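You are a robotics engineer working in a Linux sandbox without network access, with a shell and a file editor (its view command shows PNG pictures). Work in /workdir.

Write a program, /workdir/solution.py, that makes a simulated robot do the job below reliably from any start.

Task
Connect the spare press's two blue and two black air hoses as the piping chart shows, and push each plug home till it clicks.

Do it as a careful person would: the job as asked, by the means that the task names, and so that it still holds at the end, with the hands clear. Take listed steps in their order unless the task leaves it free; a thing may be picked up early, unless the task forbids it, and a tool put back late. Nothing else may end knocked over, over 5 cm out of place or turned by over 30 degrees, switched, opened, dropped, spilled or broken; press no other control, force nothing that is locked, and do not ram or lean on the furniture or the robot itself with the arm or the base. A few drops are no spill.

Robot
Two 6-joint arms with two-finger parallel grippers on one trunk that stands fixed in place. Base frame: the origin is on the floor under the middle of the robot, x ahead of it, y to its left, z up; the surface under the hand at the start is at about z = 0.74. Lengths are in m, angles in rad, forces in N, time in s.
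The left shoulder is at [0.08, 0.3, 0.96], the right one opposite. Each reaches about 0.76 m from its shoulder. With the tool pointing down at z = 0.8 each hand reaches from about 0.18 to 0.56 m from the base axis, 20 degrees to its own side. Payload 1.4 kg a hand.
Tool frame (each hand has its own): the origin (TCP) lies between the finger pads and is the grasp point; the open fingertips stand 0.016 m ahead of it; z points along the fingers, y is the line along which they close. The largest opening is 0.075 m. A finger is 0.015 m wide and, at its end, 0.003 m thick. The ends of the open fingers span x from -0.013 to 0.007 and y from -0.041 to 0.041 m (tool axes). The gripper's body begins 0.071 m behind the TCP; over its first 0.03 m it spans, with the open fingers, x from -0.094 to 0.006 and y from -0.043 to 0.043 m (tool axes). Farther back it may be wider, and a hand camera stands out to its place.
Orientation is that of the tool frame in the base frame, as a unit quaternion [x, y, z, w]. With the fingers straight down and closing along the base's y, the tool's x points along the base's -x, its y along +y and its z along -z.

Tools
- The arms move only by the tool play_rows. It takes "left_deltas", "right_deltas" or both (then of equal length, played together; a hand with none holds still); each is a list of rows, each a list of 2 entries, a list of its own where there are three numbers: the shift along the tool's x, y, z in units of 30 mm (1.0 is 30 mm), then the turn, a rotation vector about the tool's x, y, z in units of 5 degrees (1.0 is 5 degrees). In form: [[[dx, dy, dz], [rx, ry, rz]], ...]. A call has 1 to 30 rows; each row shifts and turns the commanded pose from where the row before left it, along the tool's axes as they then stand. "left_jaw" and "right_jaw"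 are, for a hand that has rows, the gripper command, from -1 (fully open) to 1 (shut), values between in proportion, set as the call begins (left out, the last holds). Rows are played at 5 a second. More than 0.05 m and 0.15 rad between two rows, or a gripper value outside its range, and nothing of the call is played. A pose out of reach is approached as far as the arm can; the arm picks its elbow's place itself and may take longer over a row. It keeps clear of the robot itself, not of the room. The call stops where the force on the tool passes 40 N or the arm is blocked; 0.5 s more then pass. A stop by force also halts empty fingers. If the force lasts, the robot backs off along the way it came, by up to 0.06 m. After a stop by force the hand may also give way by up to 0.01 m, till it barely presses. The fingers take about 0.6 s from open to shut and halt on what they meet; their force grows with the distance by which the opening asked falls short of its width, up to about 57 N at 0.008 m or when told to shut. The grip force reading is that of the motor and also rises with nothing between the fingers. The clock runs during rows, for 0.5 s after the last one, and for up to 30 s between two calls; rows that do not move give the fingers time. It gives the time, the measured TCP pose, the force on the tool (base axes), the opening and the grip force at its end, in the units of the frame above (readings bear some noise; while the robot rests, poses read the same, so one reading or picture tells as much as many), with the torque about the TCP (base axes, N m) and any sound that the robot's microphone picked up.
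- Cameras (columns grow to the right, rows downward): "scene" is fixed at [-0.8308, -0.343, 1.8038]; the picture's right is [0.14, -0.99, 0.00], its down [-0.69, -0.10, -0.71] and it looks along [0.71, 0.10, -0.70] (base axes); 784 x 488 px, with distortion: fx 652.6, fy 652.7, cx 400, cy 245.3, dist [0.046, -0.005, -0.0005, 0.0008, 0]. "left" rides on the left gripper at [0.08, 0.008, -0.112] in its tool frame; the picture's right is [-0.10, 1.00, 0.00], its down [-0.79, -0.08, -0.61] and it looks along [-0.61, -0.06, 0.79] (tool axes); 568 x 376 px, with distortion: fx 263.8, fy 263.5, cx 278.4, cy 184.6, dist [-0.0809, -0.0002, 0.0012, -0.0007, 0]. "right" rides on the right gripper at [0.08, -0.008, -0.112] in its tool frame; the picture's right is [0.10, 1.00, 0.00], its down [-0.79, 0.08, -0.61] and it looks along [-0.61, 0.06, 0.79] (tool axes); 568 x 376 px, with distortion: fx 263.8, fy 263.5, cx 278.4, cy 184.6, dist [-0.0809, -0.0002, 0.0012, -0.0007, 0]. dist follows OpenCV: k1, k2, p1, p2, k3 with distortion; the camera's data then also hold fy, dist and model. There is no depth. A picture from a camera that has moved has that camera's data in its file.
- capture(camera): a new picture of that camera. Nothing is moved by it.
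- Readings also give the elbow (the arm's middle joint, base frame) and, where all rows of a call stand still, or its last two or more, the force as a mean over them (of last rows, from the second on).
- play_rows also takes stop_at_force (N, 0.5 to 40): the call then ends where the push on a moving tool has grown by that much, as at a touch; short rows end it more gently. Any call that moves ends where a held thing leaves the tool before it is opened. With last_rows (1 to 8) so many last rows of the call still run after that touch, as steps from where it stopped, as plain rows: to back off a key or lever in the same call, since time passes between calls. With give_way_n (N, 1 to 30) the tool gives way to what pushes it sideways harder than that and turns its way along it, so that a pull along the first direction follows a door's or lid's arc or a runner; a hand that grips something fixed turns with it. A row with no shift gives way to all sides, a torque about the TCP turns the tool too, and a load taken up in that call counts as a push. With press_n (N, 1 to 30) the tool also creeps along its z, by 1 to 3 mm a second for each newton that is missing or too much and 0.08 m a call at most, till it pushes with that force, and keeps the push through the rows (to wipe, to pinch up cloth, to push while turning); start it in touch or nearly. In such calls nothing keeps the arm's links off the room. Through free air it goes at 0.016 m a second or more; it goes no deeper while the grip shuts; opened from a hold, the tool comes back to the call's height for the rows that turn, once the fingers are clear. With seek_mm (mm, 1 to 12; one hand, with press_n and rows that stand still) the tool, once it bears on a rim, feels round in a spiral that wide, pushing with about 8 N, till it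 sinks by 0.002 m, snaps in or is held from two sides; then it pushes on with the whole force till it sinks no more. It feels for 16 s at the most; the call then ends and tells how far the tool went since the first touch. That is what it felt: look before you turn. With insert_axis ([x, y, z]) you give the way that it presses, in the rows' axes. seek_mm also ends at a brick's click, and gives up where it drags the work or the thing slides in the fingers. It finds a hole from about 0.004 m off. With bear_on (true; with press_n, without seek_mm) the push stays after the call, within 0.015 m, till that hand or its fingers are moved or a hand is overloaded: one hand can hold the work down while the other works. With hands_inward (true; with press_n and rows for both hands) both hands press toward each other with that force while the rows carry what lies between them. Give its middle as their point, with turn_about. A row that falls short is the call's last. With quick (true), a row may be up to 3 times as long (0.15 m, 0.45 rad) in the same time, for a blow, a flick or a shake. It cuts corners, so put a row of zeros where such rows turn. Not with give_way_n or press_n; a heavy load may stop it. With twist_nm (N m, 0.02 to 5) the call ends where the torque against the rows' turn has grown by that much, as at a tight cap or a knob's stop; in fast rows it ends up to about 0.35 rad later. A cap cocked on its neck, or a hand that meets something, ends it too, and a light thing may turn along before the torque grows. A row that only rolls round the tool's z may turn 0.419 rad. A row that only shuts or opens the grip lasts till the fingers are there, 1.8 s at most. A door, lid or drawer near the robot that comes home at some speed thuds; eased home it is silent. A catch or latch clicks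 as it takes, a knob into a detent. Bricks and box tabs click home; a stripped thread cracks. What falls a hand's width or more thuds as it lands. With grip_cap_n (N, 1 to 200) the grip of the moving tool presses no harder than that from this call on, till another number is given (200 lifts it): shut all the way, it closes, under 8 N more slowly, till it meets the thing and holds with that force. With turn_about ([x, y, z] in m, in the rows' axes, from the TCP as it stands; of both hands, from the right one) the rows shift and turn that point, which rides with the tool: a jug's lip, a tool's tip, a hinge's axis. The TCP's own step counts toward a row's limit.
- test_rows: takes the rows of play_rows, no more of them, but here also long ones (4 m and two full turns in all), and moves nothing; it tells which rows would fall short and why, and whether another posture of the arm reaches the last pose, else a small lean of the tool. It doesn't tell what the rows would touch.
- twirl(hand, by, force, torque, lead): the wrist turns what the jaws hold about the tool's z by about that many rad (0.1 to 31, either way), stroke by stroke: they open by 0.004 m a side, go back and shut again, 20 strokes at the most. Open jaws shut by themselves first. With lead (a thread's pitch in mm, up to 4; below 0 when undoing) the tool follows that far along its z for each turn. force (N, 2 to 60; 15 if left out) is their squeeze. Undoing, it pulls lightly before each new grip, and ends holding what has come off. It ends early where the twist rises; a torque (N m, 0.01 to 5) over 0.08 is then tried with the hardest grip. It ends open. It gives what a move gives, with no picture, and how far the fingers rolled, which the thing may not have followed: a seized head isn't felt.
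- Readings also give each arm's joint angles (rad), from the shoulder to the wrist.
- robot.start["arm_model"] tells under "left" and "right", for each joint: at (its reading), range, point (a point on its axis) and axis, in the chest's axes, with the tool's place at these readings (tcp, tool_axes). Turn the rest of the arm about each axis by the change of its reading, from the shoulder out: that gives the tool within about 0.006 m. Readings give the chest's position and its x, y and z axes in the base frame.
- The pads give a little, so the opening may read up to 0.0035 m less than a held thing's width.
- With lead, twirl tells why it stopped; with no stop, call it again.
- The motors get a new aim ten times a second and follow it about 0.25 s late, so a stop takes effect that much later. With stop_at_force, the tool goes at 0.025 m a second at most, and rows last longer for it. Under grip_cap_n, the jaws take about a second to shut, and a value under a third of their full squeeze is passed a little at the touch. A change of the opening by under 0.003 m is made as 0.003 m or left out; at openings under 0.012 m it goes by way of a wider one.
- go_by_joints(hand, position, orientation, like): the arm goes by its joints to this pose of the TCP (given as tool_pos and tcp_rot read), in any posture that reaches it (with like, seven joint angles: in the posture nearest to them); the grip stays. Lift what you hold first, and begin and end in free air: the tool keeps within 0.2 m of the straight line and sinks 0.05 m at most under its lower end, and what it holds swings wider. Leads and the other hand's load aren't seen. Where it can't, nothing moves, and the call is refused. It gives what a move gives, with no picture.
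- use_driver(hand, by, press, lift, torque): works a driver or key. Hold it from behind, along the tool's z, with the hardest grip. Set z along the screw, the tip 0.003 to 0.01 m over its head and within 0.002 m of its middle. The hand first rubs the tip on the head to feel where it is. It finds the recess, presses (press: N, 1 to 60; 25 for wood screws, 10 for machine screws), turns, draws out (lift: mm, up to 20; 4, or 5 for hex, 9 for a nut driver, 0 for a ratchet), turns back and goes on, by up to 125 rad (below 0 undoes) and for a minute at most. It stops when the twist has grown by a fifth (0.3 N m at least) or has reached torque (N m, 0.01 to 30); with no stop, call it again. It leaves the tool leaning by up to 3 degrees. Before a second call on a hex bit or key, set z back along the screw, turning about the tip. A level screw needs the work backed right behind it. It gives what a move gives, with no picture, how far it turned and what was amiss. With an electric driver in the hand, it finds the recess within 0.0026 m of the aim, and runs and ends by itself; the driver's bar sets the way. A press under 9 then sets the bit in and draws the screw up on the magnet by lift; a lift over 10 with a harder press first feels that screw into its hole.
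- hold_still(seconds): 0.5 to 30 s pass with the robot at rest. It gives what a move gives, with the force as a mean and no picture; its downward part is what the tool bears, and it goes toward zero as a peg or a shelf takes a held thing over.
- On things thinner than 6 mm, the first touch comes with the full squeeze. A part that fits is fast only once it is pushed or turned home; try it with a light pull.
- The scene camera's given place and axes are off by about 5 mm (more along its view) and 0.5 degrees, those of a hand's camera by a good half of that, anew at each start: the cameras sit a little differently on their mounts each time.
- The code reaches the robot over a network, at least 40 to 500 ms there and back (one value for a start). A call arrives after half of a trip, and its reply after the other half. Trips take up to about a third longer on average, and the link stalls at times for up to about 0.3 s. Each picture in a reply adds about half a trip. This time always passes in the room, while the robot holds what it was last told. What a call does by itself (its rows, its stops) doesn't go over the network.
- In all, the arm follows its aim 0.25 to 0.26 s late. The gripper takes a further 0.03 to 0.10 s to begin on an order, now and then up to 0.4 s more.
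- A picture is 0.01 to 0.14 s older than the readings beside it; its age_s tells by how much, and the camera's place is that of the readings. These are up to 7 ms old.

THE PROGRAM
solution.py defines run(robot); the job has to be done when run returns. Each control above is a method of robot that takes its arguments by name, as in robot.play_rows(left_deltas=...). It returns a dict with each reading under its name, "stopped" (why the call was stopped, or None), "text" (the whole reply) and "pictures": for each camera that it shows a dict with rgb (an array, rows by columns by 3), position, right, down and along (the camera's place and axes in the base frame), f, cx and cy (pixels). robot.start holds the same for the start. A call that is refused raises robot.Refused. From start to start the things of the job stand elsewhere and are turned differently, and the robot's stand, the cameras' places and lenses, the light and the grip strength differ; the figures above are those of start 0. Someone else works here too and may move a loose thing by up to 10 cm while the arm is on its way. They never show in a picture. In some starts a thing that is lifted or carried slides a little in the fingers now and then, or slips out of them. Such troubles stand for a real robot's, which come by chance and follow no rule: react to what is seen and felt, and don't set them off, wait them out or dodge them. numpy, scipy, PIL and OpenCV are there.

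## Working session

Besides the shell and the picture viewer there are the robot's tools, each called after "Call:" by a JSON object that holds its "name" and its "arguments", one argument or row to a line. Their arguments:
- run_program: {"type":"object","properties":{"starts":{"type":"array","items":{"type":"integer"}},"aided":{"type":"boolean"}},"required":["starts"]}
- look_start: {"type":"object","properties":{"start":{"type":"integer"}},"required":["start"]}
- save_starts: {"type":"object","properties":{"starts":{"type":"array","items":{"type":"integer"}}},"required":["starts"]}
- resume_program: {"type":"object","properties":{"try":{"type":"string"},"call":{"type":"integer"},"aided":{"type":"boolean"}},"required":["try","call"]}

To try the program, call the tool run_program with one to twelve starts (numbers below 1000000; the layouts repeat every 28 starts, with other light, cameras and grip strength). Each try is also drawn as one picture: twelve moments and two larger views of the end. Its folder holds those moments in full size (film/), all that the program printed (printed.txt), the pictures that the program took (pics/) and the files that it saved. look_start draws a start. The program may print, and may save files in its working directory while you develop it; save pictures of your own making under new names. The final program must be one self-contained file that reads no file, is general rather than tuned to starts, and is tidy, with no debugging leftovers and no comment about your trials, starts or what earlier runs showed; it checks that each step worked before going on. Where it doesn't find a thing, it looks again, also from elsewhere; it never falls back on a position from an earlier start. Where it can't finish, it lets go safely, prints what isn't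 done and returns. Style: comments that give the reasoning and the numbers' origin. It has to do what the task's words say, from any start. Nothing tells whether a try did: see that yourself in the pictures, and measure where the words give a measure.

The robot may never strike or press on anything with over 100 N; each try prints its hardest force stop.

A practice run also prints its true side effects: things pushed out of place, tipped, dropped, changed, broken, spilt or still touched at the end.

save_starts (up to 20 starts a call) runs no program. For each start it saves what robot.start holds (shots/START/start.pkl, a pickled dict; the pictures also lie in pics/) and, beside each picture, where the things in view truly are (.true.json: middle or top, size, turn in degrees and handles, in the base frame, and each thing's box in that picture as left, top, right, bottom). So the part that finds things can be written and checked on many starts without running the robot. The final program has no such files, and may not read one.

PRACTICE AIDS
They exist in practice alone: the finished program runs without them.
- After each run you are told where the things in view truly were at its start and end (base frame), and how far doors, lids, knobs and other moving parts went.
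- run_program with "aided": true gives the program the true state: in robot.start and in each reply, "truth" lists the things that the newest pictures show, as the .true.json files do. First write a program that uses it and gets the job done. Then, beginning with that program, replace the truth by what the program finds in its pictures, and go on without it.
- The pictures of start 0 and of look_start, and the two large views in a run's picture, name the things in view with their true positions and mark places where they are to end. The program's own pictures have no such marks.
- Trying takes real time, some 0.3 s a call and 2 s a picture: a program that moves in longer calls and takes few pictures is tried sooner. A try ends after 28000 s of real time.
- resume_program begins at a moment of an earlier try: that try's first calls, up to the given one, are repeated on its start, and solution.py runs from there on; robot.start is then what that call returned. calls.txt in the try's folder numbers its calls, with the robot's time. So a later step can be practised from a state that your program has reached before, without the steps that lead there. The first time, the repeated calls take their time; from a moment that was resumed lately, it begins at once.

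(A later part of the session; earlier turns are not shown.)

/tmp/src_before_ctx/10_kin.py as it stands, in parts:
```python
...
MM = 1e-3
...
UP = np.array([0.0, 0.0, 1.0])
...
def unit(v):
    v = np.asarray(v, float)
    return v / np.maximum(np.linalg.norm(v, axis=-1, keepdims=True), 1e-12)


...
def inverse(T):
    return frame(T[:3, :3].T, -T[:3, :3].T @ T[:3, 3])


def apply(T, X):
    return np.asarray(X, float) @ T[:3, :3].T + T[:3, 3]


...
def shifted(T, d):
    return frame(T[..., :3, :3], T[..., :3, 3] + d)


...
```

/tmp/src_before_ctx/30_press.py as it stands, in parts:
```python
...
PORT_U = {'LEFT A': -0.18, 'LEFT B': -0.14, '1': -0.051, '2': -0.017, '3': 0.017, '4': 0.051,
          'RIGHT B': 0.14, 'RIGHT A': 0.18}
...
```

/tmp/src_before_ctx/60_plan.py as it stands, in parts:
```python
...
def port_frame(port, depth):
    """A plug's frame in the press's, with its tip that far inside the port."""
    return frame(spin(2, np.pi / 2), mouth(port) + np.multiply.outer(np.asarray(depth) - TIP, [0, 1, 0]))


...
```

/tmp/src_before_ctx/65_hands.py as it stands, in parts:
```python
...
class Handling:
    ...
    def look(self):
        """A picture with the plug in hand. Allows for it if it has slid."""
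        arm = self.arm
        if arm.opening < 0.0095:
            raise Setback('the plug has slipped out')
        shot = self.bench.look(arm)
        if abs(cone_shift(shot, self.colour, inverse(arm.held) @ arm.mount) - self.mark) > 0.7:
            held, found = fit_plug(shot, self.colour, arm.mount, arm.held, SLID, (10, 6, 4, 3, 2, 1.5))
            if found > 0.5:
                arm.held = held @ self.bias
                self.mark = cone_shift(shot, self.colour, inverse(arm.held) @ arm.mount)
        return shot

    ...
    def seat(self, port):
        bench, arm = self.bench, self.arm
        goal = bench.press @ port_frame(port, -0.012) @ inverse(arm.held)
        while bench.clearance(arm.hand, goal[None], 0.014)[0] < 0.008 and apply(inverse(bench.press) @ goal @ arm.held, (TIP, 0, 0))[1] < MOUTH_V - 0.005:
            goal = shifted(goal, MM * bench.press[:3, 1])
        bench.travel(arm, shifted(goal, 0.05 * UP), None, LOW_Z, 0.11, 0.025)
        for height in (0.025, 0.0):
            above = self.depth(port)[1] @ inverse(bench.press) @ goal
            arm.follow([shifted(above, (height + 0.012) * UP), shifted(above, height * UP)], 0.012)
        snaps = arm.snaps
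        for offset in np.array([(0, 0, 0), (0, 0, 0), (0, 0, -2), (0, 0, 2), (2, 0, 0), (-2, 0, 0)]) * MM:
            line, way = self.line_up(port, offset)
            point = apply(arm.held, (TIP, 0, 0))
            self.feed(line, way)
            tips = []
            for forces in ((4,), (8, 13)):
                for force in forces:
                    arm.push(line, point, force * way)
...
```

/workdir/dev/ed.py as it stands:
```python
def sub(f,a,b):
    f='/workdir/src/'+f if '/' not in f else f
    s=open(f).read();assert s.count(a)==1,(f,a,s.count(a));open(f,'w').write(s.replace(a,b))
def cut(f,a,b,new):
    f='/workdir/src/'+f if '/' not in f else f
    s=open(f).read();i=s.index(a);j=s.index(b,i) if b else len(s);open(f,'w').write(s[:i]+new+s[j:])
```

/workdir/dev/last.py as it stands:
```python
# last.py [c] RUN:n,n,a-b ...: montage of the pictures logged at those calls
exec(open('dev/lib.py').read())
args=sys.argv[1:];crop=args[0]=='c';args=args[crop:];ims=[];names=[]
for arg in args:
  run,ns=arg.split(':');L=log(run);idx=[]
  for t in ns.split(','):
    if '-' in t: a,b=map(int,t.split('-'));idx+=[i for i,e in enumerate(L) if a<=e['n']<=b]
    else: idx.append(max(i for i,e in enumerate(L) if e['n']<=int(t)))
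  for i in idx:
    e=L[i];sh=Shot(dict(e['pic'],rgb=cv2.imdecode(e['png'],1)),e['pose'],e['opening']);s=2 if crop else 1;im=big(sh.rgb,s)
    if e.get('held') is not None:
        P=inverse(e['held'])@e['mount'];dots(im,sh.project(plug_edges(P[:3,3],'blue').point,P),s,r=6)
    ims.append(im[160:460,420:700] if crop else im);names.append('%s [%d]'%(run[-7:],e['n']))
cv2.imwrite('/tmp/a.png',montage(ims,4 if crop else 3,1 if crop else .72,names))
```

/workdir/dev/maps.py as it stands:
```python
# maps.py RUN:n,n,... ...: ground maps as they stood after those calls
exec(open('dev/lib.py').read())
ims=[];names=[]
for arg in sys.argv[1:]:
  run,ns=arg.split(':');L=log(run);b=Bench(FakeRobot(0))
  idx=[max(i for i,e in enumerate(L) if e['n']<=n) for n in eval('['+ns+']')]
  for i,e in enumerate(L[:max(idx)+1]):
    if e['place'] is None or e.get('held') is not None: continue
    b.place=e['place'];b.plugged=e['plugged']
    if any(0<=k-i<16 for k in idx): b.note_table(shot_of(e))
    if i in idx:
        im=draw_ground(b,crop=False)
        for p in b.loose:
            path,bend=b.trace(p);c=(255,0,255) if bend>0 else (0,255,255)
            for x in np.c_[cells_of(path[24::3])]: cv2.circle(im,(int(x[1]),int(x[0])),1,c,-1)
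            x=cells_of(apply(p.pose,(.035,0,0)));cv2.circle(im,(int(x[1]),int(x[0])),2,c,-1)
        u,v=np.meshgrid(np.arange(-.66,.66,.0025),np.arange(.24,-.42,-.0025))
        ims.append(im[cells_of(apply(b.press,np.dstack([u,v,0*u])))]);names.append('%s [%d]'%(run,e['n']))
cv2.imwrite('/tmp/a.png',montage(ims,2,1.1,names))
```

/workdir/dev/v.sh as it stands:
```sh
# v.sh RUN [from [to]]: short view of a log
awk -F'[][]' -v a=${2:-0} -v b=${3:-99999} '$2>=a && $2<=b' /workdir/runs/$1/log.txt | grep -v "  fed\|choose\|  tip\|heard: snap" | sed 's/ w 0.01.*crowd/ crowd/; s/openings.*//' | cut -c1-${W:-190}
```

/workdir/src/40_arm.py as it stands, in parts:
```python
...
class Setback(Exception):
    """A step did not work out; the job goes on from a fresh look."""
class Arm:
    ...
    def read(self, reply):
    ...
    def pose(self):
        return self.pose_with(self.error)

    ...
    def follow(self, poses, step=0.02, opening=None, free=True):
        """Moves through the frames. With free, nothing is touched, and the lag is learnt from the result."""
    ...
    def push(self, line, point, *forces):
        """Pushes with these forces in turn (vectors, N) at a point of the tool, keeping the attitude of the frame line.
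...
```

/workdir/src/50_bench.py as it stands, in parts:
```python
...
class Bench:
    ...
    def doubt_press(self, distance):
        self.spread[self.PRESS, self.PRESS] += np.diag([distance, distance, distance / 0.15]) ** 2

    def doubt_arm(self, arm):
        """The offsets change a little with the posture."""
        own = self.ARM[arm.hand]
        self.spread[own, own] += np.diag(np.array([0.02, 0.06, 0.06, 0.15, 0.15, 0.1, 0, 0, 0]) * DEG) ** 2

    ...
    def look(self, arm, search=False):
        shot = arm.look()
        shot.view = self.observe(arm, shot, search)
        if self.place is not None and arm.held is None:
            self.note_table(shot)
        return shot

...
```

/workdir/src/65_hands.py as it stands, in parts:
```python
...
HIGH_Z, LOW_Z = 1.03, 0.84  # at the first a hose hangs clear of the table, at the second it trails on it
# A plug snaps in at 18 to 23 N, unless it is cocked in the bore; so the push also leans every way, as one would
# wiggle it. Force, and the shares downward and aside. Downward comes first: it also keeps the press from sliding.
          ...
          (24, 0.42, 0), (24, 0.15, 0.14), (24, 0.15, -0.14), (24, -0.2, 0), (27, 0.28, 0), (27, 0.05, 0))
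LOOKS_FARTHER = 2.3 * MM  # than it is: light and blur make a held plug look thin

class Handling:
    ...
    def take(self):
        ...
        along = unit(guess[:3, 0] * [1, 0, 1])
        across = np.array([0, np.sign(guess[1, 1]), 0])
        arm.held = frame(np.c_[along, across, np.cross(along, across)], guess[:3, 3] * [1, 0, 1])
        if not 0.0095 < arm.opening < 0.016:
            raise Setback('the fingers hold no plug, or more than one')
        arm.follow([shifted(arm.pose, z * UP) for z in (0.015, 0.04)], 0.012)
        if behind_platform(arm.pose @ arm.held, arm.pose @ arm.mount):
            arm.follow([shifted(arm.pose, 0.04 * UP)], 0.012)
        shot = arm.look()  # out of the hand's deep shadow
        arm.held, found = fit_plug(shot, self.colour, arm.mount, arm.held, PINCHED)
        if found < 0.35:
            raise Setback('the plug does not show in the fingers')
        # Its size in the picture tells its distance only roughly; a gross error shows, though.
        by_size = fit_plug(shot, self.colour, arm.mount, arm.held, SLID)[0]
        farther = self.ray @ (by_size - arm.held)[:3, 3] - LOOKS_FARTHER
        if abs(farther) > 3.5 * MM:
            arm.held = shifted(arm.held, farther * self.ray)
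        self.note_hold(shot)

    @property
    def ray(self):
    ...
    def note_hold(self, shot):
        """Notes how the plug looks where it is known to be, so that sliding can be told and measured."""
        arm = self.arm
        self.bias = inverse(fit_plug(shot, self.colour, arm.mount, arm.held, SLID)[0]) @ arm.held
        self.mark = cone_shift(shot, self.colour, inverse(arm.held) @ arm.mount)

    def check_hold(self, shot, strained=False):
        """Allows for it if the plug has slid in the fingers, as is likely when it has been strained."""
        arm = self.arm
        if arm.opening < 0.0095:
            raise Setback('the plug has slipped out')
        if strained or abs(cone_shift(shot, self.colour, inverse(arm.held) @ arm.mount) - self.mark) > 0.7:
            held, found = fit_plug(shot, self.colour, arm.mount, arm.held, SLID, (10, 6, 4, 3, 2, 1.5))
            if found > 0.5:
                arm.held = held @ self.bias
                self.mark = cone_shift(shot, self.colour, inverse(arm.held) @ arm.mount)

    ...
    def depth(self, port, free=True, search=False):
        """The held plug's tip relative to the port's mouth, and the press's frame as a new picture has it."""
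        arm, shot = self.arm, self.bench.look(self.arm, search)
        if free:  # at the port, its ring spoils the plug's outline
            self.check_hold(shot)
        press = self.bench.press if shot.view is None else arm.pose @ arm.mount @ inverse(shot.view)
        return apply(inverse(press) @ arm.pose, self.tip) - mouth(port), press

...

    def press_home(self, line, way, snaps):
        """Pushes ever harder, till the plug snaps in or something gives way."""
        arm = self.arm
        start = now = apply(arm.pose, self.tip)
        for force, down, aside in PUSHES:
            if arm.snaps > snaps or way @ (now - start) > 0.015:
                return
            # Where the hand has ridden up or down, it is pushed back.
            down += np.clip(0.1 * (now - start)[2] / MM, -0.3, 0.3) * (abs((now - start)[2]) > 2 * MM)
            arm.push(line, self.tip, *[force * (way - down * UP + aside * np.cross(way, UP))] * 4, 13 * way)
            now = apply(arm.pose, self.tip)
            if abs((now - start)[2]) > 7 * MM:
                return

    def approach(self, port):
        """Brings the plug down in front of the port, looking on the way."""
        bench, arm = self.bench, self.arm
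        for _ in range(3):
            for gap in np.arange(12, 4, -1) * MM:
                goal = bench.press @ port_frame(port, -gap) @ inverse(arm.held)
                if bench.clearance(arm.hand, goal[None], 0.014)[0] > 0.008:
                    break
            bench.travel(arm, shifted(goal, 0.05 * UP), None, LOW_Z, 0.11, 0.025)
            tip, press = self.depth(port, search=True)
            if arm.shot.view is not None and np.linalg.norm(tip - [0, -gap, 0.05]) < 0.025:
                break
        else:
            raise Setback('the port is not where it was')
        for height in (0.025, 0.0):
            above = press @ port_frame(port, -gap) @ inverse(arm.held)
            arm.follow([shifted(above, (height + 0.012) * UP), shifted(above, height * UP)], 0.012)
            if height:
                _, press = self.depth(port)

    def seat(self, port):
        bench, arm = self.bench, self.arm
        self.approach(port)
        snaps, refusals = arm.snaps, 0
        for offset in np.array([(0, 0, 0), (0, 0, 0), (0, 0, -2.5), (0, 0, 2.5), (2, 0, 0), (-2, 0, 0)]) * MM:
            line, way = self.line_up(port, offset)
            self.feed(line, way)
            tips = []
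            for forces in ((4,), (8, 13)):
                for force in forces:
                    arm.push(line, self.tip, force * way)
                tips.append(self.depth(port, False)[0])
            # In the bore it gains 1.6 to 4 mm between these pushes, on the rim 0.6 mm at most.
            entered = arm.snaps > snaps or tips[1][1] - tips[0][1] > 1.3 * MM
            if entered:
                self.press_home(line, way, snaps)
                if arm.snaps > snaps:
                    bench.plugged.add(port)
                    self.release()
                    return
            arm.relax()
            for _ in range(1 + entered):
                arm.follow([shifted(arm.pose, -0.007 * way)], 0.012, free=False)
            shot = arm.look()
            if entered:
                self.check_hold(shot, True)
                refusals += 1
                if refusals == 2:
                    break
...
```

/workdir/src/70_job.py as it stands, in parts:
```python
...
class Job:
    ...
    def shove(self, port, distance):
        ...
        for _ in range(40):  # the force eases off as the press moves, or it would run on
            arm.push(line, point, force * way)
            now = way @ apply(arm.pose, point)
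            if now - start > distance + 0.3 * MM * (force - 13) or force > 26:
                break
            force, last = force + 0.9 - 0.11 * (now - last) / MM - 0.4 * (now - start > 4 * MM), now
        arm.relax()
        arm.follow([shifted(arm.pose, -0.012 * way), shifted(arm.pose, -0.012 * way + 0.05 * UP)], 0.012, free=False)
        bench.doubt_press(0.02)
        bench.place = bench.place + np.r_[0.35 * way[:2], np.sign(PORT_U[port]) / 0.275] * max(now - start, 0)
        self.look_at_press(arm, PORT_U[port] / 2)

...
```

```bash
cd /workdir && cat > /tmp/e4.py <<'EOF'
exec(open('/workdir/dev/ed.py').read())
H='65_hands.py'
cut(H,"    def press_home(self","    def approach(self",'''    def hold_at(self, port, height):
        """Moves the hand up or down with the nose in the bore, which turns the plug between the pads.

        Returns the tool's frame for a push from there, and the way in.
        """
        arm, extra = self.arm, 0
        for _ in range(4):
            tip, press = self.depth(port, False)
            miss = height - tip[2]
            if abs(miss) < 0.5 * MM:
                break
            arm.follow([shifted(arm.pose, (miss + extra) * UP)], 0.012, free=False)
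            extra += 0.5 * miss
        return shifted(press @ port_frame(port, 0) @ inverse(arm.held), height * UP), press[:3, 1]

    def press_home(self, port, snaps):
        """Pushes ever harder till the plug snaps in, but not so hard that the press slides away.

        A straight plug takes 18 to 21 N, and one cocked by 4 degrees more than the press stands at its ends.
        The hand's height decides that and is known to a millimetre only, so several heights are tried.
        """
        arm, most, slid = self.arm, 25 if abs(PORT_U[port]) < 0.1 else 22, 0
        for height in np.array([0.9, 2.6, -0.8, 4.2]) * MM:
            if arm.snaps > snaps or slid > 0.012:
                return
            line, way = self.hold_at(port, height)
            last = np.inf
            for force in np.arange(17, most, 1.5):
                # The soft wrist would ride up under a level push, and leaning on the press helps to hold it.
                arm.push(line, self.tip, *[force * (way - 0.25 * UP)] * 4, 13 * way)
                now = way @ apply(arm.pose, self.tip)
                if arm.snaps > snaps:
                    return
                if now - last > 5 * MM:
                    most, slid = max(force, 20.1), slid + now - last
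                    self.bench.press_slid(port, now - last)
                    break
                last = now

''')
cut(H,"# A plug snaps in at 18","LOOKS_FARTHER =","")
sub(H,"self.press_home(line, way, snaps)","self.press_home(port, snaps)")
sub(H,'''            shot = arm.look()
            if entered:
                self.check_hold(shot, True)
                refusals += 1
                if refusals == 2:
                    break
            else:
                # It stood on the port's rim, which tells how far from the camera the tip really is.
                ray = unit(self.tip - arm.mount[:3, 3])
                arm.held = shifted(arm.held, ray * np.clip(-tips[0][1] / (way @ arm.pose[:3, :3] @ ray), -0.01, 0.01))
                self.note_hold(shot)
''','''            if entered:
                break  # the plug has turned in the fingers, so it is gripped anew
            # It stood on the port's rim, which tells how far from the camera the tip really is.
            ray = unit(self.tip - arm.mount[:3, 3])
            arm.held = shifted(arm.held, ray * np.clip(-tips[0][1] / (way @ arm.pose[:3, :3] @ ray), -0.01, 0.01))
            self.note_hold(arm.look())
''')
sub(H,"snaps, refusals = arm.snaps, 0","snaps = arm.snaps")
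sub(H,'''    def check_hold(self, shot, strained=False):
        """Allows for it if the plug has slid in the fingers, as is likely when it has been strained."""''','''    def check_hold(self, shot):
        """Allows for it if the plug has slid in the fingers."""''')
sub(H,"if strained or abs(cone_shift","if abs(cone_shift")
sub(H,'''            if arm.shot.view is None:XX''','') if False else None
sub(H,'''        press = self.bench.press if shot.view is None else arm.pose @ arm.mount @ inverse(shot.view)
''','''        if shot.view is None and not search:
            raise Setback('the press is not where it was')
        press = self.bench.press if shot.view is None else arm.pose @ arm.mount @ inverse(shot.view)
''')
B='50_bench.py'
sub(B,'''    def doubt_arm(self''','''    def press_slid(self, port, distance):
        """Pushed at a port, the press turns about a point beyond its middle, as pictures of it show."""
        self.place = self.place + distance * np.r_[0.5 * self.press[:2, 1], np.sign(PORT_U[port]) / 0.4]
        self.doubt_press(0.003 + 0.3 * distance)

    def doubt_arm(self''')
J='70_job.py'
sub(J,'''        bench.doubt_press(0.02)
        bench.place = bench.place + np.r_[0.35 * way[:2], np.sign(PORT_U[port]) / 0.275] * max(now - start, 0)
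''','''        bench.press_slid(port, max(now - start, 0))
''')
EOF
python3 /tmp/e4.py; for s in 5 1 9 2 6; do echo "== $s"; W=170 sh dev/v.sh 036_start$s | grep -v "pushes" | grep -B4 -A1 "SETBACK\|>" | head -48; done
```

```text
== 5
== 1
[270]   touch True [-4.  16.5  7.9]
[280]   touch True [-0.5  3.1 13.8]
[290]   touch True [-0.5 -3.5 16.9]
[301]   touch True [0.1 1.4 9.9]
[303] SETBACK the fingers hold no plug, or more than one ['run', 'run', 'step', 'bring', 'take'] 
[325] scan a(-262,-60,-41)0.0 u(340,-327,-169)0.4 u(380,-328,-172)0.5 u(337,-213,175)0.8 u(307,-209,158)1.5
--
[342]  held [-5.3 -0.1 10. ] tilt 0.3 true (1, 0.785) crowd 0.00
[342] seat LEFT B
[385] scan u(341,-327,-169)0.4 u(381,-328,-172)0.5 u(338,-213,175)0.8 u(308,-210,158)1.5 a(-207,-102,42)0.6
[385] take black (-207,-102,42) left flip 0 pitch 0 roll 0 crowd 0.61
[399]    > ["left hand out of reach, approached as far as the arm can: row 1 (row 1: the arm would meet the robot's body; short by 0.004 m and 0.017 rad)"]
[401]    > ["left hand out of reach, approached as far as the arm can: row 4 (row 4: the arm would meet the robot's body; short by 0.007 m and 0.017 rad)"]
[401] SETBACK the arm fell short ['take', 'touch_down', 'follow'] 
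[425] scan u(338,-326,-171)0.0 u(378,-324,-169)0.3 u(333,-211,175)0.8 u(303,-205,160)1.2 a(-202,-98,35)0.2
[425] take black (-202,-98,35) left flip 0 pitch 0 roll 0 crowd 0.19
[439]   touch True [ 1.4 -4.2 17.9]
[441]    > ['stopped in row 1 (left hand): the force on the tool passed its limit at 40 N (the readings are from after the stop); the commanded pose is now the mea']
[443]  held [-12.2   0.    8.8] tilt 1.0 true (5, 0.779) crowd 0.08
[443] seat 3
[445]    > ['stopped in row 18 (left hand): the held thing left the tool; the commanded pose is now the measured one']
[445] SETBACK stopped in row 18 (left hand): the held thing left the tool; the commanded pose is now the measured one ['seat', 'approach', 'travel', 'follow'] 
[446] lay (-320,-40,45) (False,)
== 9
[224] scan u(419,-287,179)0.8 u(383,-282,-179)0.5 a(-291,-104,-5)0.0 a(-254,-104,-7)0.0 u(338,-215,-144)0.2 a(289,-204,-82)0.4 u(367,-187,-140)1.1
[224] take black (289,-204,-82) left flip 0 pitch 12 roll 0 crowd 0.39
[243]  held [-8.5  0.4 11.3] tilt 12.8 true (3, 0.788) crowd 0.00
[243] seat 4
[372] SETBACK the plug does not go into port 4 ['run', 'run', 'step', 'bring', 'seat'] 
[373] lay (319,-279,-119) (False,)
--
[551] scan u(371,-286,172)0.2 u(411,-292,178)0.5 u(338,-209,-146)0.0 u(368,-183,-142)0.3 a(-260,-133,45)0.1
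[551] take black (-260,-133,45) left flip 0 pitch 6 roll 0 crowd 0.08
[571]  held [-6.1 -0.3 10.6] tilt -1.9 true (0, 0.783) crowd 0.00
[571] seat 3
[573]    > ["left hand out of reach, approached as far as the arm can: row 21 (row 21: the arm would meet the robot's body; short by 0.01 m and 0.035 rad)"]
[575]    > ["left hand out of reach, approached as far as the arm can: row 1 (row 1: the arm would meet the robot's body; short by 0.009 m and 0.017 rad)"]
[575] SETBACK the arm fell short ['seat', 'approach', 'travel', 'follow'] 
[577] lay (-320,-120,45) (False,)
== 2
[443] scan u(304,-294,179)0.1 u(262,-289,177)0.1 u(218,-213,153)0.1 u(186,-189,128)0.3
[443] take blue (218,-213,153) right flip 1 pitch 12 roll 0 crowd 0.09
[460]  held [ 2.9 -0.   9.7] tilt 9.5 true (4, 0.787) crowd 0.00
[460] lay (-159,-240,-89) (True,)
[463] SETBACK a pose is out of reach ['lay', 'travel', 'follow', 'joints'] 
[464] lay (399,-200,150) (False,)
[493] scan u(340,-177,-146)0.0 u(286,-244,-154)0.2 u(245,-267,-156)0.5
[493] take blue (245,-267,-156) right flip 1 pitch 0 roll 0 crowd 0.51
[509]  held [ 1.7 -0.   9.3] tilt 9.2 true (0, 0.787) crowd 0.00
[509] lay (-119,-200,-60) (True,)
[512] SETBACK a pose is out of reach ['lay', 'travel', 'follow', 'joints'] 
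[513] lay (239,-240,-119) (False,)
--
[558]  held [2.7 0.4 4.7] tilt -8.8 true (-10, 0.779) crowd 0.42
[558] lay (-319,-40,0) (True,)
[587] scan u(338,-177,-146)0.0 u(-61,-120,-49)0.7 u(-320,-44,19)0.1
[587] take blue (-61,-120,-49) left flip 0 pitch 12 roll 0 crowd 0.65
[591] SETBACK the plug is not where it was ['run', 'run', 'step', 'bring', 'take'] 
[615] scan u(337,-175,-146)0.0 u(-319,-44,23)0.0 u(-71,-111,-58)0.4
[615] take blue (-71,-111,-58) left flip 0 pitch 6 roll 0 crowd 0.39
[632] SETBACK the fingers hold no plug, or more than one ['run', 'run', 'step', 'bring', 'take'] 
[654] scan u(-319,-45,23)0.1 u(338,-173,-141)0.2 u(-71,-121,-62)0.5
[654] take blue (-71,-121,-62) left flip 0 pitch 6 roll 0 crowd 0.54
[709]  held [-9.  -2.   8.8] tilt -16.3 true (10, 0.813) crowd 0.55
[709] seat LEFT A
[849] SETBACK the plug does not go into port LEFT A ['run', 'run', 'step', 'bring', 'seat'] 
[850] lay (-160,-200,-75) (False,)
== 6
[304]  held [-5.2 -0.2 11.6] tilt -1.6 true (0, 0.784) crowd 0.00
[304] seat 3
[347]   SLID [  0.  -16.5  -0.1   0.5  -0.    2. ]
[391]   SLID [ 0.  -6.8 -0.8 -0.6 -0.1  2.4]
[391] SETBACK the plug does not go into port 3 ['run', 'run', 'step', 'bring', 'seat'] 
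[392] lay (-280,-120,45) (False,)
```

```bash
cd /workdir; W=170 sh dev/v.sh 036_start1 242 305; python3 dev/last.py 036_start1:258,271,291,389,393,440
```

```text
[242]   pushes 4:3.9/-1 8:5.8/-1 13:9.3/-1 17:11.5/-1 18:12.5/-1 20:16.2/-1
[255] scan u(385,-330,-172)0.4 u(342,-215,175)0.7 u(344,-331,-169)0.4 u(305,-211,174)0.6 a(-259,-46,-32)1.3 a(-246,-52,-32)1.1
[255] take black (-246,-52,-32) left flip 0 pitch 12 roll 0 crowd 1.09
[270]   touch True [-4.  16.5  7.9]
[280]   touch True [-0.5  3.1 13.8]
[290]   touch True [-0.5 -3.5 16.9]
[301]   touch True [0.1 1.4 9.9]
[303] SETBACK the fingers hold no plug, or more than one ['run', 'run', 'step', 'bring', 'take'] 
```

View /tmp/a.png

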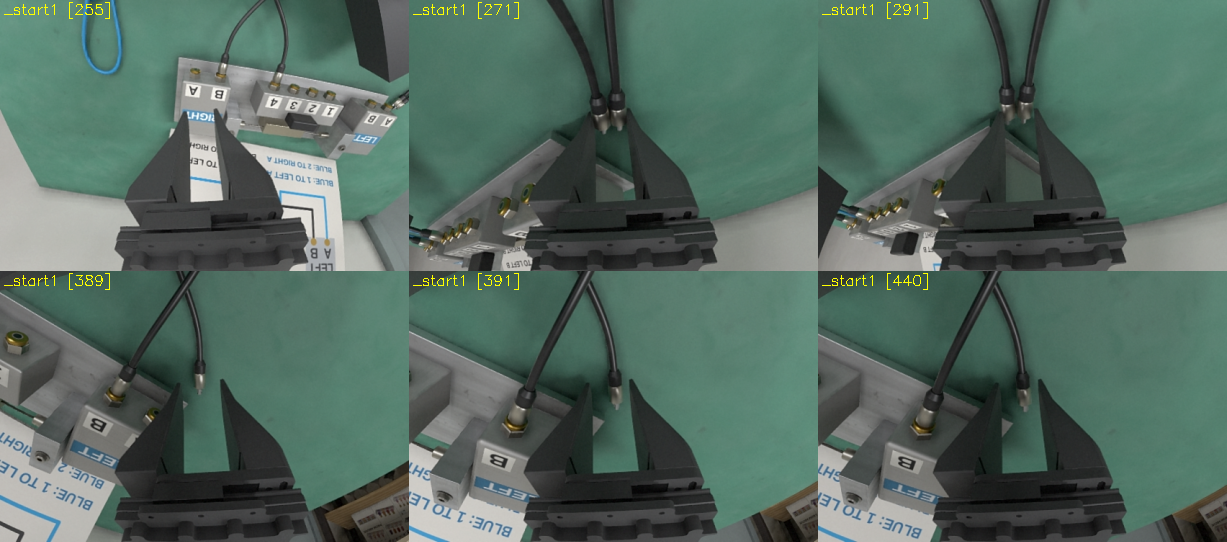

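```bash
cd /workdir; W=200 sh dev/v.sh 036_start5 424 560 | grep -v pushes;  W=200 sh dev/v.sh 036_start3 817 905 | grep -v pushes; W=200 sh dev/v.sh 036_start13 673 790 | grep -v pushes;  python3 dev/maps.py 036_start5:500,556 036_start3:905 036_start13:776
```

```text
[438] scan u(210,-488,161)0.2 u(240,-505,164)0.6 u(224,-267,110)0.1 u(245,-304,117)1.1
[439] take blue (210,-488,161) right flip 0 pitch 24 roll 0 crowd 0.21
[455]   touch True [ 0.1 -1.3  6.2]
[459]  held [5.8 0.  7.4] tilt 15.1 true (6, 0.788) crowd 0.17
[459] lay (-320,-39,-14) (True,)
[490] scan u(228,-271,121)0.1 u(243,-295,118)0.1 u(-334,-101,-22)0.8
[490] take blue (-334,-101,-22) right flip 0 pitch 12 roll 0 crowd 0.83
[507]  held [-4.8  0.1 11.5] tilt 5.1 true (5, 0.784) crowd 0.00
[507] seat LEFT A
[555] scan u(228,-271,121)0.1 u(243,-295,118)0.1
[835] scan u(243,-197,116)1.1 u(235,-185,116)1.2
[835] take blue (243,-197,116) right flip 1 pitch 6 roll 0 crowd 1.09
[851]   touch True [ 9.1 -1.2  4.9]
[861]   touch True [ 0.8 -0.4  5. ]
[872]   touch True [ 0.5 -0.1  5.1]
[880]   touch True [-0.5 -0.2  4.7]
[882] SETBACK the fingers hold no plug, or more than one ['run', 'run', 'step', 'bring', 'take'] 
[903] scan 
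[688] scan u(405,-288,-176)0.2 u(347,-72,-141)0.7 u(282,-114,-156)0.4 u(360,-290,-178)0.8
[688] take blue (282,-114,-156) left flip 0 pitch 6 roll 0 crowd 0.37
[707]  held [-12.2  -0.2  10.9] tilt 2.5 true (4, 0.785) crowd 0.00
[707] lay (-320,-79,44) (True,)
[736] scan u(357,-287,-176)0.5 u(405,-281,-171)0.6 u(-81,-102,-60)0.1 u(-218,-56,6)1.1
[736] take blue (-81,-102,-60) left flip 0 pitch 12 roll 0 crowd 0.11
[754] SETBACK the fingers hold no plug, or more than one ['run', 'run', 'step', 'bring', 'take'] 
[779] scan u(356,-291,177)0.1 u(404,-287,-176)0.1 u(-79,-101,-58)0.2 u(-219,-58,8)1.1
[779] take blue (-79,-101,-58) left flip 1 pitch 6 roll 0 crowd 0.15
[782] SETBACK the plug is not where it was ['run', 'run', 'step', 'bring', 'take'] 
```

View /tmp/a.png

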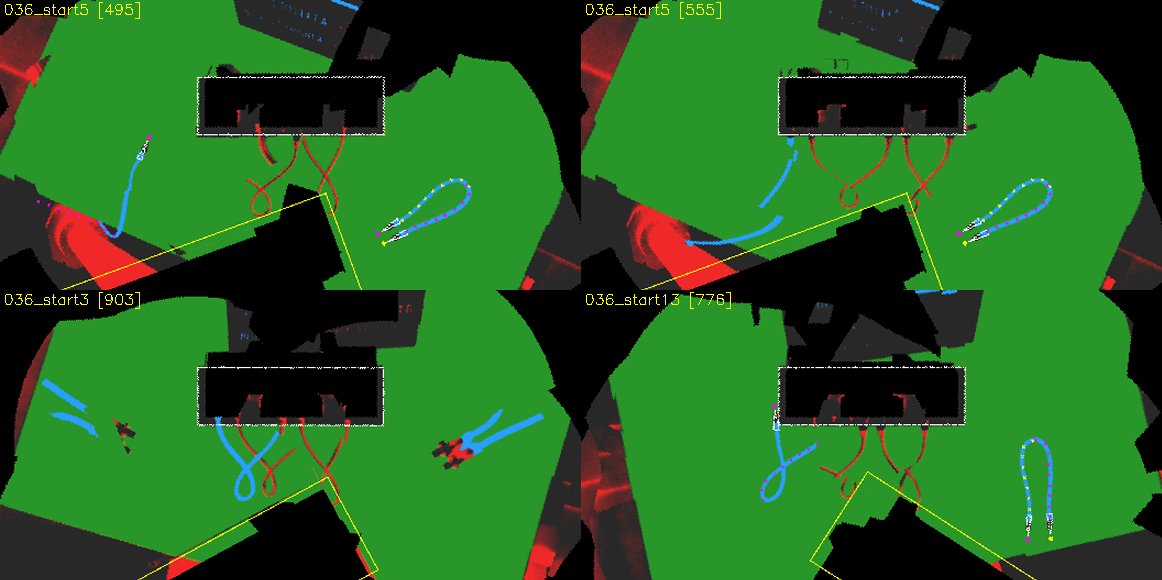

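```bash
cd /workdir && wc -l src/*.py dev/hook.py && cat src/10_kin.py src/20_cam.py
```

```text
  161 src/10_kin.py
  172 src/20_cam.py
  134 src/30_press.py
  169 src/35_plug.py
  159 src/40_arm.py
  287 src/50_bench.py
  154 src/60_plan.py
  277 src/65_hands.py
  262 src/70_job.py
   90 dev/hook.py
 1865 total
import cv2
import numpy as np
from scipy import ndimage
from scipy.sparse import csr_matrix
from scipy.sparse.csgraph import dijkstra
from scipy.spatial.transform import Rotation

DEG = np.pi / 180
MM = 1e-3
TABLE = 0.74
UP = np.array([0.0, 0.0, 1.0])


# ---------------------------------------------------------------- frames

def unit(v):
    v = np.asarray(v, float)
    return v / np.maximum(np.linalg.norm(v, axis=-1, keepdims=True), 1e-12)


def wrap(angle):
    return (angle + np.pi) % (2 * np.pi) - np.pi


def spin(axis, angle):
    """Rotation about x (0), y (1) or z (2); the angle may be an array."""
    c, s = np.cos(angle), np.sin(angle)
    i, j = (axis + 1) % 3, (axis + 2) % 3
    R = np.zeros(np.shape(angle) + (3, 3))
    R[..., axis, axis] = 1
    R[..., i, i], R[..., i, j], R[..., j, i], R[..., j, j] = c, -s, s, c
    return R


def frame(R, p):
    p = np.asarray(p, float)
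    T = np.zeros(np.broadcast_shapes(np.shape(R)[:-2], p.shape[:-1]) + (4, 4))
    T[..., :3, :3], T[..., :3, 3], T[..., 3, 3] = R, p, 1
    return T


def inverse(T):
    return frame(T[:3, :3].T, -T[:3, :3].T @ T[:3, 3])


def apply(T, X):
    return np.asarray(X, float) @ T[:3, :3].T + T[:3, 3]


def twist(x):
    """The frame for six numbers: a rotation vector and a shift."""
    R = Rotation.from_rotvec(np.array(x[..., :3]).reshape(-1, 3)).as_matrix()
    return frame(R.reshape(x.shape[:-1] + (3, 3)), x[..., 3:])


def untwist(T):
    return np.r_[Rotation.from_matrix(T[:3, :3]).as_rotvec(), T[:3, 3]]


def shifted(T, d):
    return frame(T[..., :3, :3], T[..., :3, 3] + d)


def between(A, B, share):
    return A @ twist(share * untwist(inverse(A) @ B))


def heading_of(v):
    return np.arctan2(v[..., 1], v[..., 0])


def level(heading):
    return np.stack([np.cos(heading), np.sin(heading), np.zeros_like(heading)], -1)


FINGERS_DOWN = np.diag([-1.0, 1.0, -1.0])


def attitude(heading, pitch, roll=0.0):
    """Tool axes: the camera looks along the heading, and pitch leans the fingertips that way."""
    return spin(2, heading) @ spin(0, roll) @ spin(1, -np.asarray(pitch)) @ FINGERS_DOWN


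# ---------------------------------------------------------------- the arms' geometry
# Link lengths and joint ranges are those of robot.start["arm_model"]. Its third joint never
# moves, and the signs are changed so that both arms share one set of formulas.

SIDE = {'left': 1, 'right': -1}
SHOULDER, UPPER_ARM, FOREARM, WRIST_DROP = 0.02, 0.264, (0.245, 0.06), 0.074
WRIST_TO_TCP = np.array([0.044, 0.0, 0.1663])
JOINT_LOW = np.array([-2.58, -1.536, 0.55, -1.536, -1.536, -2.06])  # elbow: short of stretched
JOINT_HIGH = np.array([2.58, 2.06, 3.054, 1.536, 1.536, 2.06])


def arm_base(hand):
    return np.array([0.06, 0.3 * SIDE[hand], 0.96])


def chain(hand, q):
    """The tool's frame, and each joint's axis and a point on it."""
    R, p = spin(2, q[0]), arm_base(hand)
    axes, points = [R[:, 2]], [p]
    for angle, link in ((q[1], (SHOULDER, 0, 0)), (q[2] - np.pi / 2, (0, 0, UPPER_ARM)),
                        (q[3] - np.pi / 2, (FOREARM[0], 0, FOREARM[1]))):
        p = p + R @ link
        R = R @ spin(1, angle)
        axes.append(R[:, 1])
        points.append(p)
    p = p - R[:, 2] * WRIST_DROP
    for axis, angle in ((0, q[4]), (2, q[5])):
        R = R @ spin(axis, angle)
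        axes.append(R[:, axis])
        points.append(p)
    R = R @ FINGERS_DOWN
    return frame(R, p + R @ WRIST_TO_TCP), np.array(axes), np.array(points)


def tool_frame(hand, q):
    return chain(hand, q)[0]


def jacobian(hand, q, point=(0, 0, 0)):
    """How a point of the tool moves with each joint (3 x 6)."""
    T, axes, points = chain(hand, q)
    return np.cross(axes, apply(T, point) - points).T


def joints_for(hand, T):
    """Elbow-up joint angles for one tool frame or an array of them; NaN where out of reach."""
    R = T[..., :3, :3]
    wrist = T[..., :3, 3] - R @ WRIST_TO_TCP - arm_base(hand)
    swing = heading_of(wrist)
    M = spin(2, -swing) @ R @ FINGERS_DOWN
    lean = np.arctan2(M[..., 0, 2], M[..., 2, 2])
    out = np.hypot(wrist[..., 0], wrist[..., 1]) - SHOULDER + WRIST_DROP * np.sin(lean)
    up = wrist[..., 2] + WRIST_DROP * np.cos(lean)
    fore = np.hypot(*FOREARM)
    cosine = (out ** 2 + up ** 2 - UPPER_ARM ** 2 - fore ** 2) / (2 * UPPER_ARM * fore)
    bend = np.arccos(np.where(np.abs(cosine) <= 1, cosine, np.nan))
    shoulder = np.arctan2(out, up) - np.arctan2(fore * np.sin(bend), UPPER_ARM + fore * np.cos(bend))
    elbow = bend + np.arctan2(FOREARM[1], FOREARM[0])
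    return np.stack([swing, shoulder, elbow, lean - shoulder - elbow + np.pi,
                     -np.arcsin(M[..., 1, 2].clip(-1, 1)), np.arctan2(M[..., 1, 0], M[..., 1, 1])], -1)


def joint_room(q):
    """How far the tightest joint is from its end; negative where out of reach."""
    return np.nan_to_num(np.minimum(q - JOINT_LOW, JOINT_HIGH - q), nan=-1.0).min(-1)


def polar(hand, T):
    """A tool frame as bearing and distance from the shoulder, height, heading less bearing, pitch and roll."""
    x, y, _ = T[:3, 3] - arm_base(hand)
    heading, roll, lean = Rotation.from_matrix(T[:3, :3] @ FINGERS_DOWN).as_euler('ZXY')
    return np.array([np.arctan2(y, x), np.hypot(x, y), T[2, 3], wrap(heading - np.arctan2(y, x)), -lean, roll])


def from_polar(hand, x):
    bearing, distance, height, heading, pitch, roll = np.moveaxis(x, -1, 0)
    place = arm_base(hand) * [1, 1, 0] + distance[..., None] * level(bearing) + height[..., None] * UP
    return frame(attitude(bearing + heading, pitch, roll), place)


# ---------------------------------------------------------------- pictures

def rescale(a, low, high):
    return np.clip((a - low) / (high - low), 0, 1)


def blur(a, sigma):
    return cv2.GaussianBlur(a, (0, 0), sigma)


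def sample(a, uv):
    """Values of a map at sub-pixel places."""
    return ndimage.map_coordinates(a, [uv[..., 1], uv[..., 0]], order=1, mode='nearest')


def camera_frame(picture):
    axes = np.array([picture['right'], picture['down'], picture['along']]).T
    return frame(Rotation.from_matrix(axes).as_matrix(), picture['position'])


# A finger in tool axes (mm), measured in hand pictures: z, its thickness there, and the x of
# its slanting edge. The edge next to the camera is straight.
FINGER = np.array([[16, 2.5, -7], [14, 2.8, -10.7], [0, 5.1, -22.1], [-15, 8.2, -31.3], [-28, 13.9, -39.9],
                   [-43, 20, -55], [-53, 25, -70], [-62, 27, -84]]) * MM
FINGER_BACK, FINGERTIP, FINGER_RIM = 6.5 * MM, 16 * MM, 0.9 * MM


class Shot:
    """A picture from a hand, with the best known frame of its camera."""

    def __init__(self, picture, pose, opening):
        self.rgb = picture['rgb'].astype(np.float32)
        self.size = np.array(self.rgb.shape[1::-1])
        self.focal = np.array([picture['f'], picture.get('fy', picture['f'])])
        self.centre = np.array([picture['cx'], picture['cy']])
        self.dist = np.array(picture.get('dist', np.zeros(5)), float)
        self.pose, self.opening = pose, opening
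        self.view = None  # the camera's frame relative to the press, where the picture shows that
        self.free = np.ones(self.rgb.shape[:2], bool)
        self.maps = None  # what material each pixel shows

    def project(self, X, pose=None):
        """Pixels of the points X (..., n, 3); those behind the camera land far outside."""
        pose = self.pose if pose is None else pose
        c = (X - pose[..., None, :3, 3]) @ pose[..., :3, :3]
        depth = np.maximum(c[..., 2], 1e-3)
        x, y = c[..., 0] / depth, c[..., 1] / depth
        k1, k2, p1, p2, k3 = self.dist
        r2 = np.minimum(x * x + y * y, 3.0)  # the lens model folds over beyond this
        radial = 1 + r2 * (k1 + r2 * (k2 + r2 * k3))
        xy = np.stack([x * radial + 2 * p1 * x * y + p2 * (r2 + 2 * x * x),
                       y * radial + 2 * p2 * x * y + p1 * (r2 + 2 * y * y)], -1)
        return np.where(x[..., None] ** 2 + y[..., None] ** 2 < 9, xy * self.focal + self.centre, -1e3)

    def shows(self, uv):
        """Whether pixels lie inside the picture and clear of the hand itself."""
        i = np.rint(uv).astype(int)
        inside = ((i >= 2) & (i < self.size - 2)).all(-1)
        i = np.clip(i, 0, self.size - 1)
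        return inside & self.free[i[..., 1], i[..., 0]]

    def mask_hand(self, mount):
        """Marks the pixels that the fingers and the gripper's body cover."""
        half = self.opening / 2
        parts = [[(x, s * (half + t) * k + s * half * (1 - k), z) for z, t, far in FINGER[i:i + 2]
                  for x, k in ((FINGER_BACK, 0), (FINGER_BACK, 1), (far, 0))]
                 for s in (-1, 1) for i in range(len(FINGER) - 1)]
        wide = half + 29 * MM
        parts.append([(x, s * y, z) for s in (-1, 1) for x, y, z in
                      ((FINGER_BACK, wide, -0.06), (-0.05, wide, -0.07), (-0.012, 0.056, -0.074),
                       (-0.02, 0.058, -0.1), (-0.03, 0.04, -0.135))])
        covered = np.zeros(self.free.shape, np.uint8)
        for part in parts:
            hull = cv2.convexHull(np.rint(self.project(np.array(part), mount)).astype(np.int32))
            cv2.fillConvexPoly(covered, hull, 1)
        self.free = cv2.dilate(covered, cv2.getStructuringElement(cv2.MORPH_ELLIPSE, (7, 7))) == 0


class Edges:
    """Points on a thing's edges, each with the edge's direction, its outer side and its kind."""

    def __init__(self):
        self.rows, self.kinds = [], []

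    def line(self, a, b, outward, kind, count):
        a, b = np.array(a, float), np.array(b, float)
        for t in (np.arange(count) + 1) / (count + 1):
            self.rows.append([a + (b - a) * t, unit(b - a), outward])
            self.kinds.append(kind)

    def done(self):
        self.point, self.along, self.outward = np.array(self.rows, float).transpose(1, 0, 2)
        self.kind = np.array(self.kinds)
        return self


def find_edges(shot, pose, edges, use, maps, reach):
    """Looks across each edge, up to reach pixels, for the steepest fall of its kind's map."""
    X = edges.point[use]
    uv = shot.project(X, pose)
    normal = unit(shot.project(X + edges.along[use] * 1e-4, pose) - uv)[:, ::-1] * [1, -1]
    normal *= np.sign(((shot.project(X + edges.outward[use] * 1e-4, pose) - uv) * normal).sum(1))[:, None]
    steps = np.arange(-reach - 1, reach + 1.01, 0.5)
    profile = np.zeros((len(X), len(steps)))
    for kind in set(edges.kind[use]):
        rows = edges.kind[use] == kind
        profile[rows] = sample(maps[kind], uv[rows, None] + normal[rows, None] * steps[:, None])
    fall, steps = profile[:, :-2] - profile[:, 2:], steps[1:-1]
    i, j = np.arange(len(X)), (fall * np.exp(-0.5 * (steps / reach) ** 2))[:, 1:-1].argmax(1) + 1
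    before, peak, after = fall[i, j - 1], fall[i, j], fall[i, j + 1]
    offset = steps[j] + np.clip(0.25 * (before - after) / np.minimum(before + after - 2 * peak, -1e-6), -0.5, 0.5)
    return uv + normal * offset[:, None], normal, peak


def fit_edges(shot, pose, edges, usable, maps, reaches, expected, spread, pivot=np.eye(4)):
    """Moves the camera's frame till the edges lie on the picture's.

    expected and spread (6 x 6 covariance, of moves about the pivot frame) are what is known beforehand.
    Returns the frame, what the edges alone tell of it (inverse covariance), and which edges were
    looked for and were found.
    """
    def move(x):
        return pivot @ twist(x) @ inverse(pivot)

    nudges, prior = move(np.vstack([np.zeros(6), 1e-5 * np.eye(6)])), np.linalg.inv(spread)
    for reach in reaches:
        use = usable(pose)
        found, normal, strength = find_edges(shot, pose, edges, use, maps, reach)
        for _ in range(3):
            miss = ((shot.project(edges.point[use], pose @ nudges) - found) * normal).sum(-1)
            J, miss = (miss[1:] - miss[0]).T / 1e-5, miss[0]
            # Neighbouring points err together, so each counts as good to 0.7 pixels only.
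            weight = rescale(strength, 0.02, 0.06) / (1 + (3 * miss / reach) ** 2) / 0.7 ** 2
            info = J.T @ (J * weight[:, None])
            pull = J.T @ (weight * miss) + prior @ untwist(inverse(expected @ pivot) @ pose @ pivot)
            pose = pose @ move(-np.linalg.solve(info + prior, pull))
    hit = use.copy()
    hit[use] = (np.abs(miss) < 0.8) & (strength > 0.03)
    return pose, info, use, hit


def spread_of(angle, length):
    return np.diag(np.repeat([angle, length], 3) ** 2)


def finger_edges(opening):
    edges = Edges()
    for s in (-1, 1):
        inner = s * opening / 2
        for (z0, t0, far0), (z1, t1, far1) in zip(FINGER[1:5], FINGER[2:6]):
            edges.line((FINGER_BACK, inner + s * t0, z0), (FINGER_BACK, inner + s * t1, z1), (0, s, 0), 'hand', 6)
            if z1 > -0.03:
                edges.line((far0, inner + s * FINGER_RIM, z0), (far1, inner + s * FINGER_RIM, z1), (0, -s, 0), 'hand', 6)
        edges.line((5.4 * MM, inner, FINGERTIP), (5.4 * MM, inner + s * FINGER[0, 1], FINGERTIP), (0, 0, 1), 'hand', 3)
    return edges.done()


def fit_mount(shot, given):
    """Where the camera truly sits on the hand, from the outline of the open fingers.

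    Returns that frame and the share of the outline that was found.
    """
    bright = blur(shot.rgb[..., 1], 0.7)
    maps = {'hand': -bright / np.percentile(bright, 75)}
    edges = finger_edges(shot.opening)
    everything = np.ones(len(edges.point), bool)
    fits = [fit_edges(shot, shifted(given, d), edges, lambda pose: everything, maps, (10, 7, 4, 2, 1.5), given,
                      spread_of(0.3 * DEG, 3 * MM)) for d in np.vstack([np.zeros(3), 4 * MM * np.eye(3), -4 * MM * np.eye(3)])]
    mount, _, _, hit = max(fits, key=lambda fit: fit[3].sum())
    return mount, hit.mean()
```

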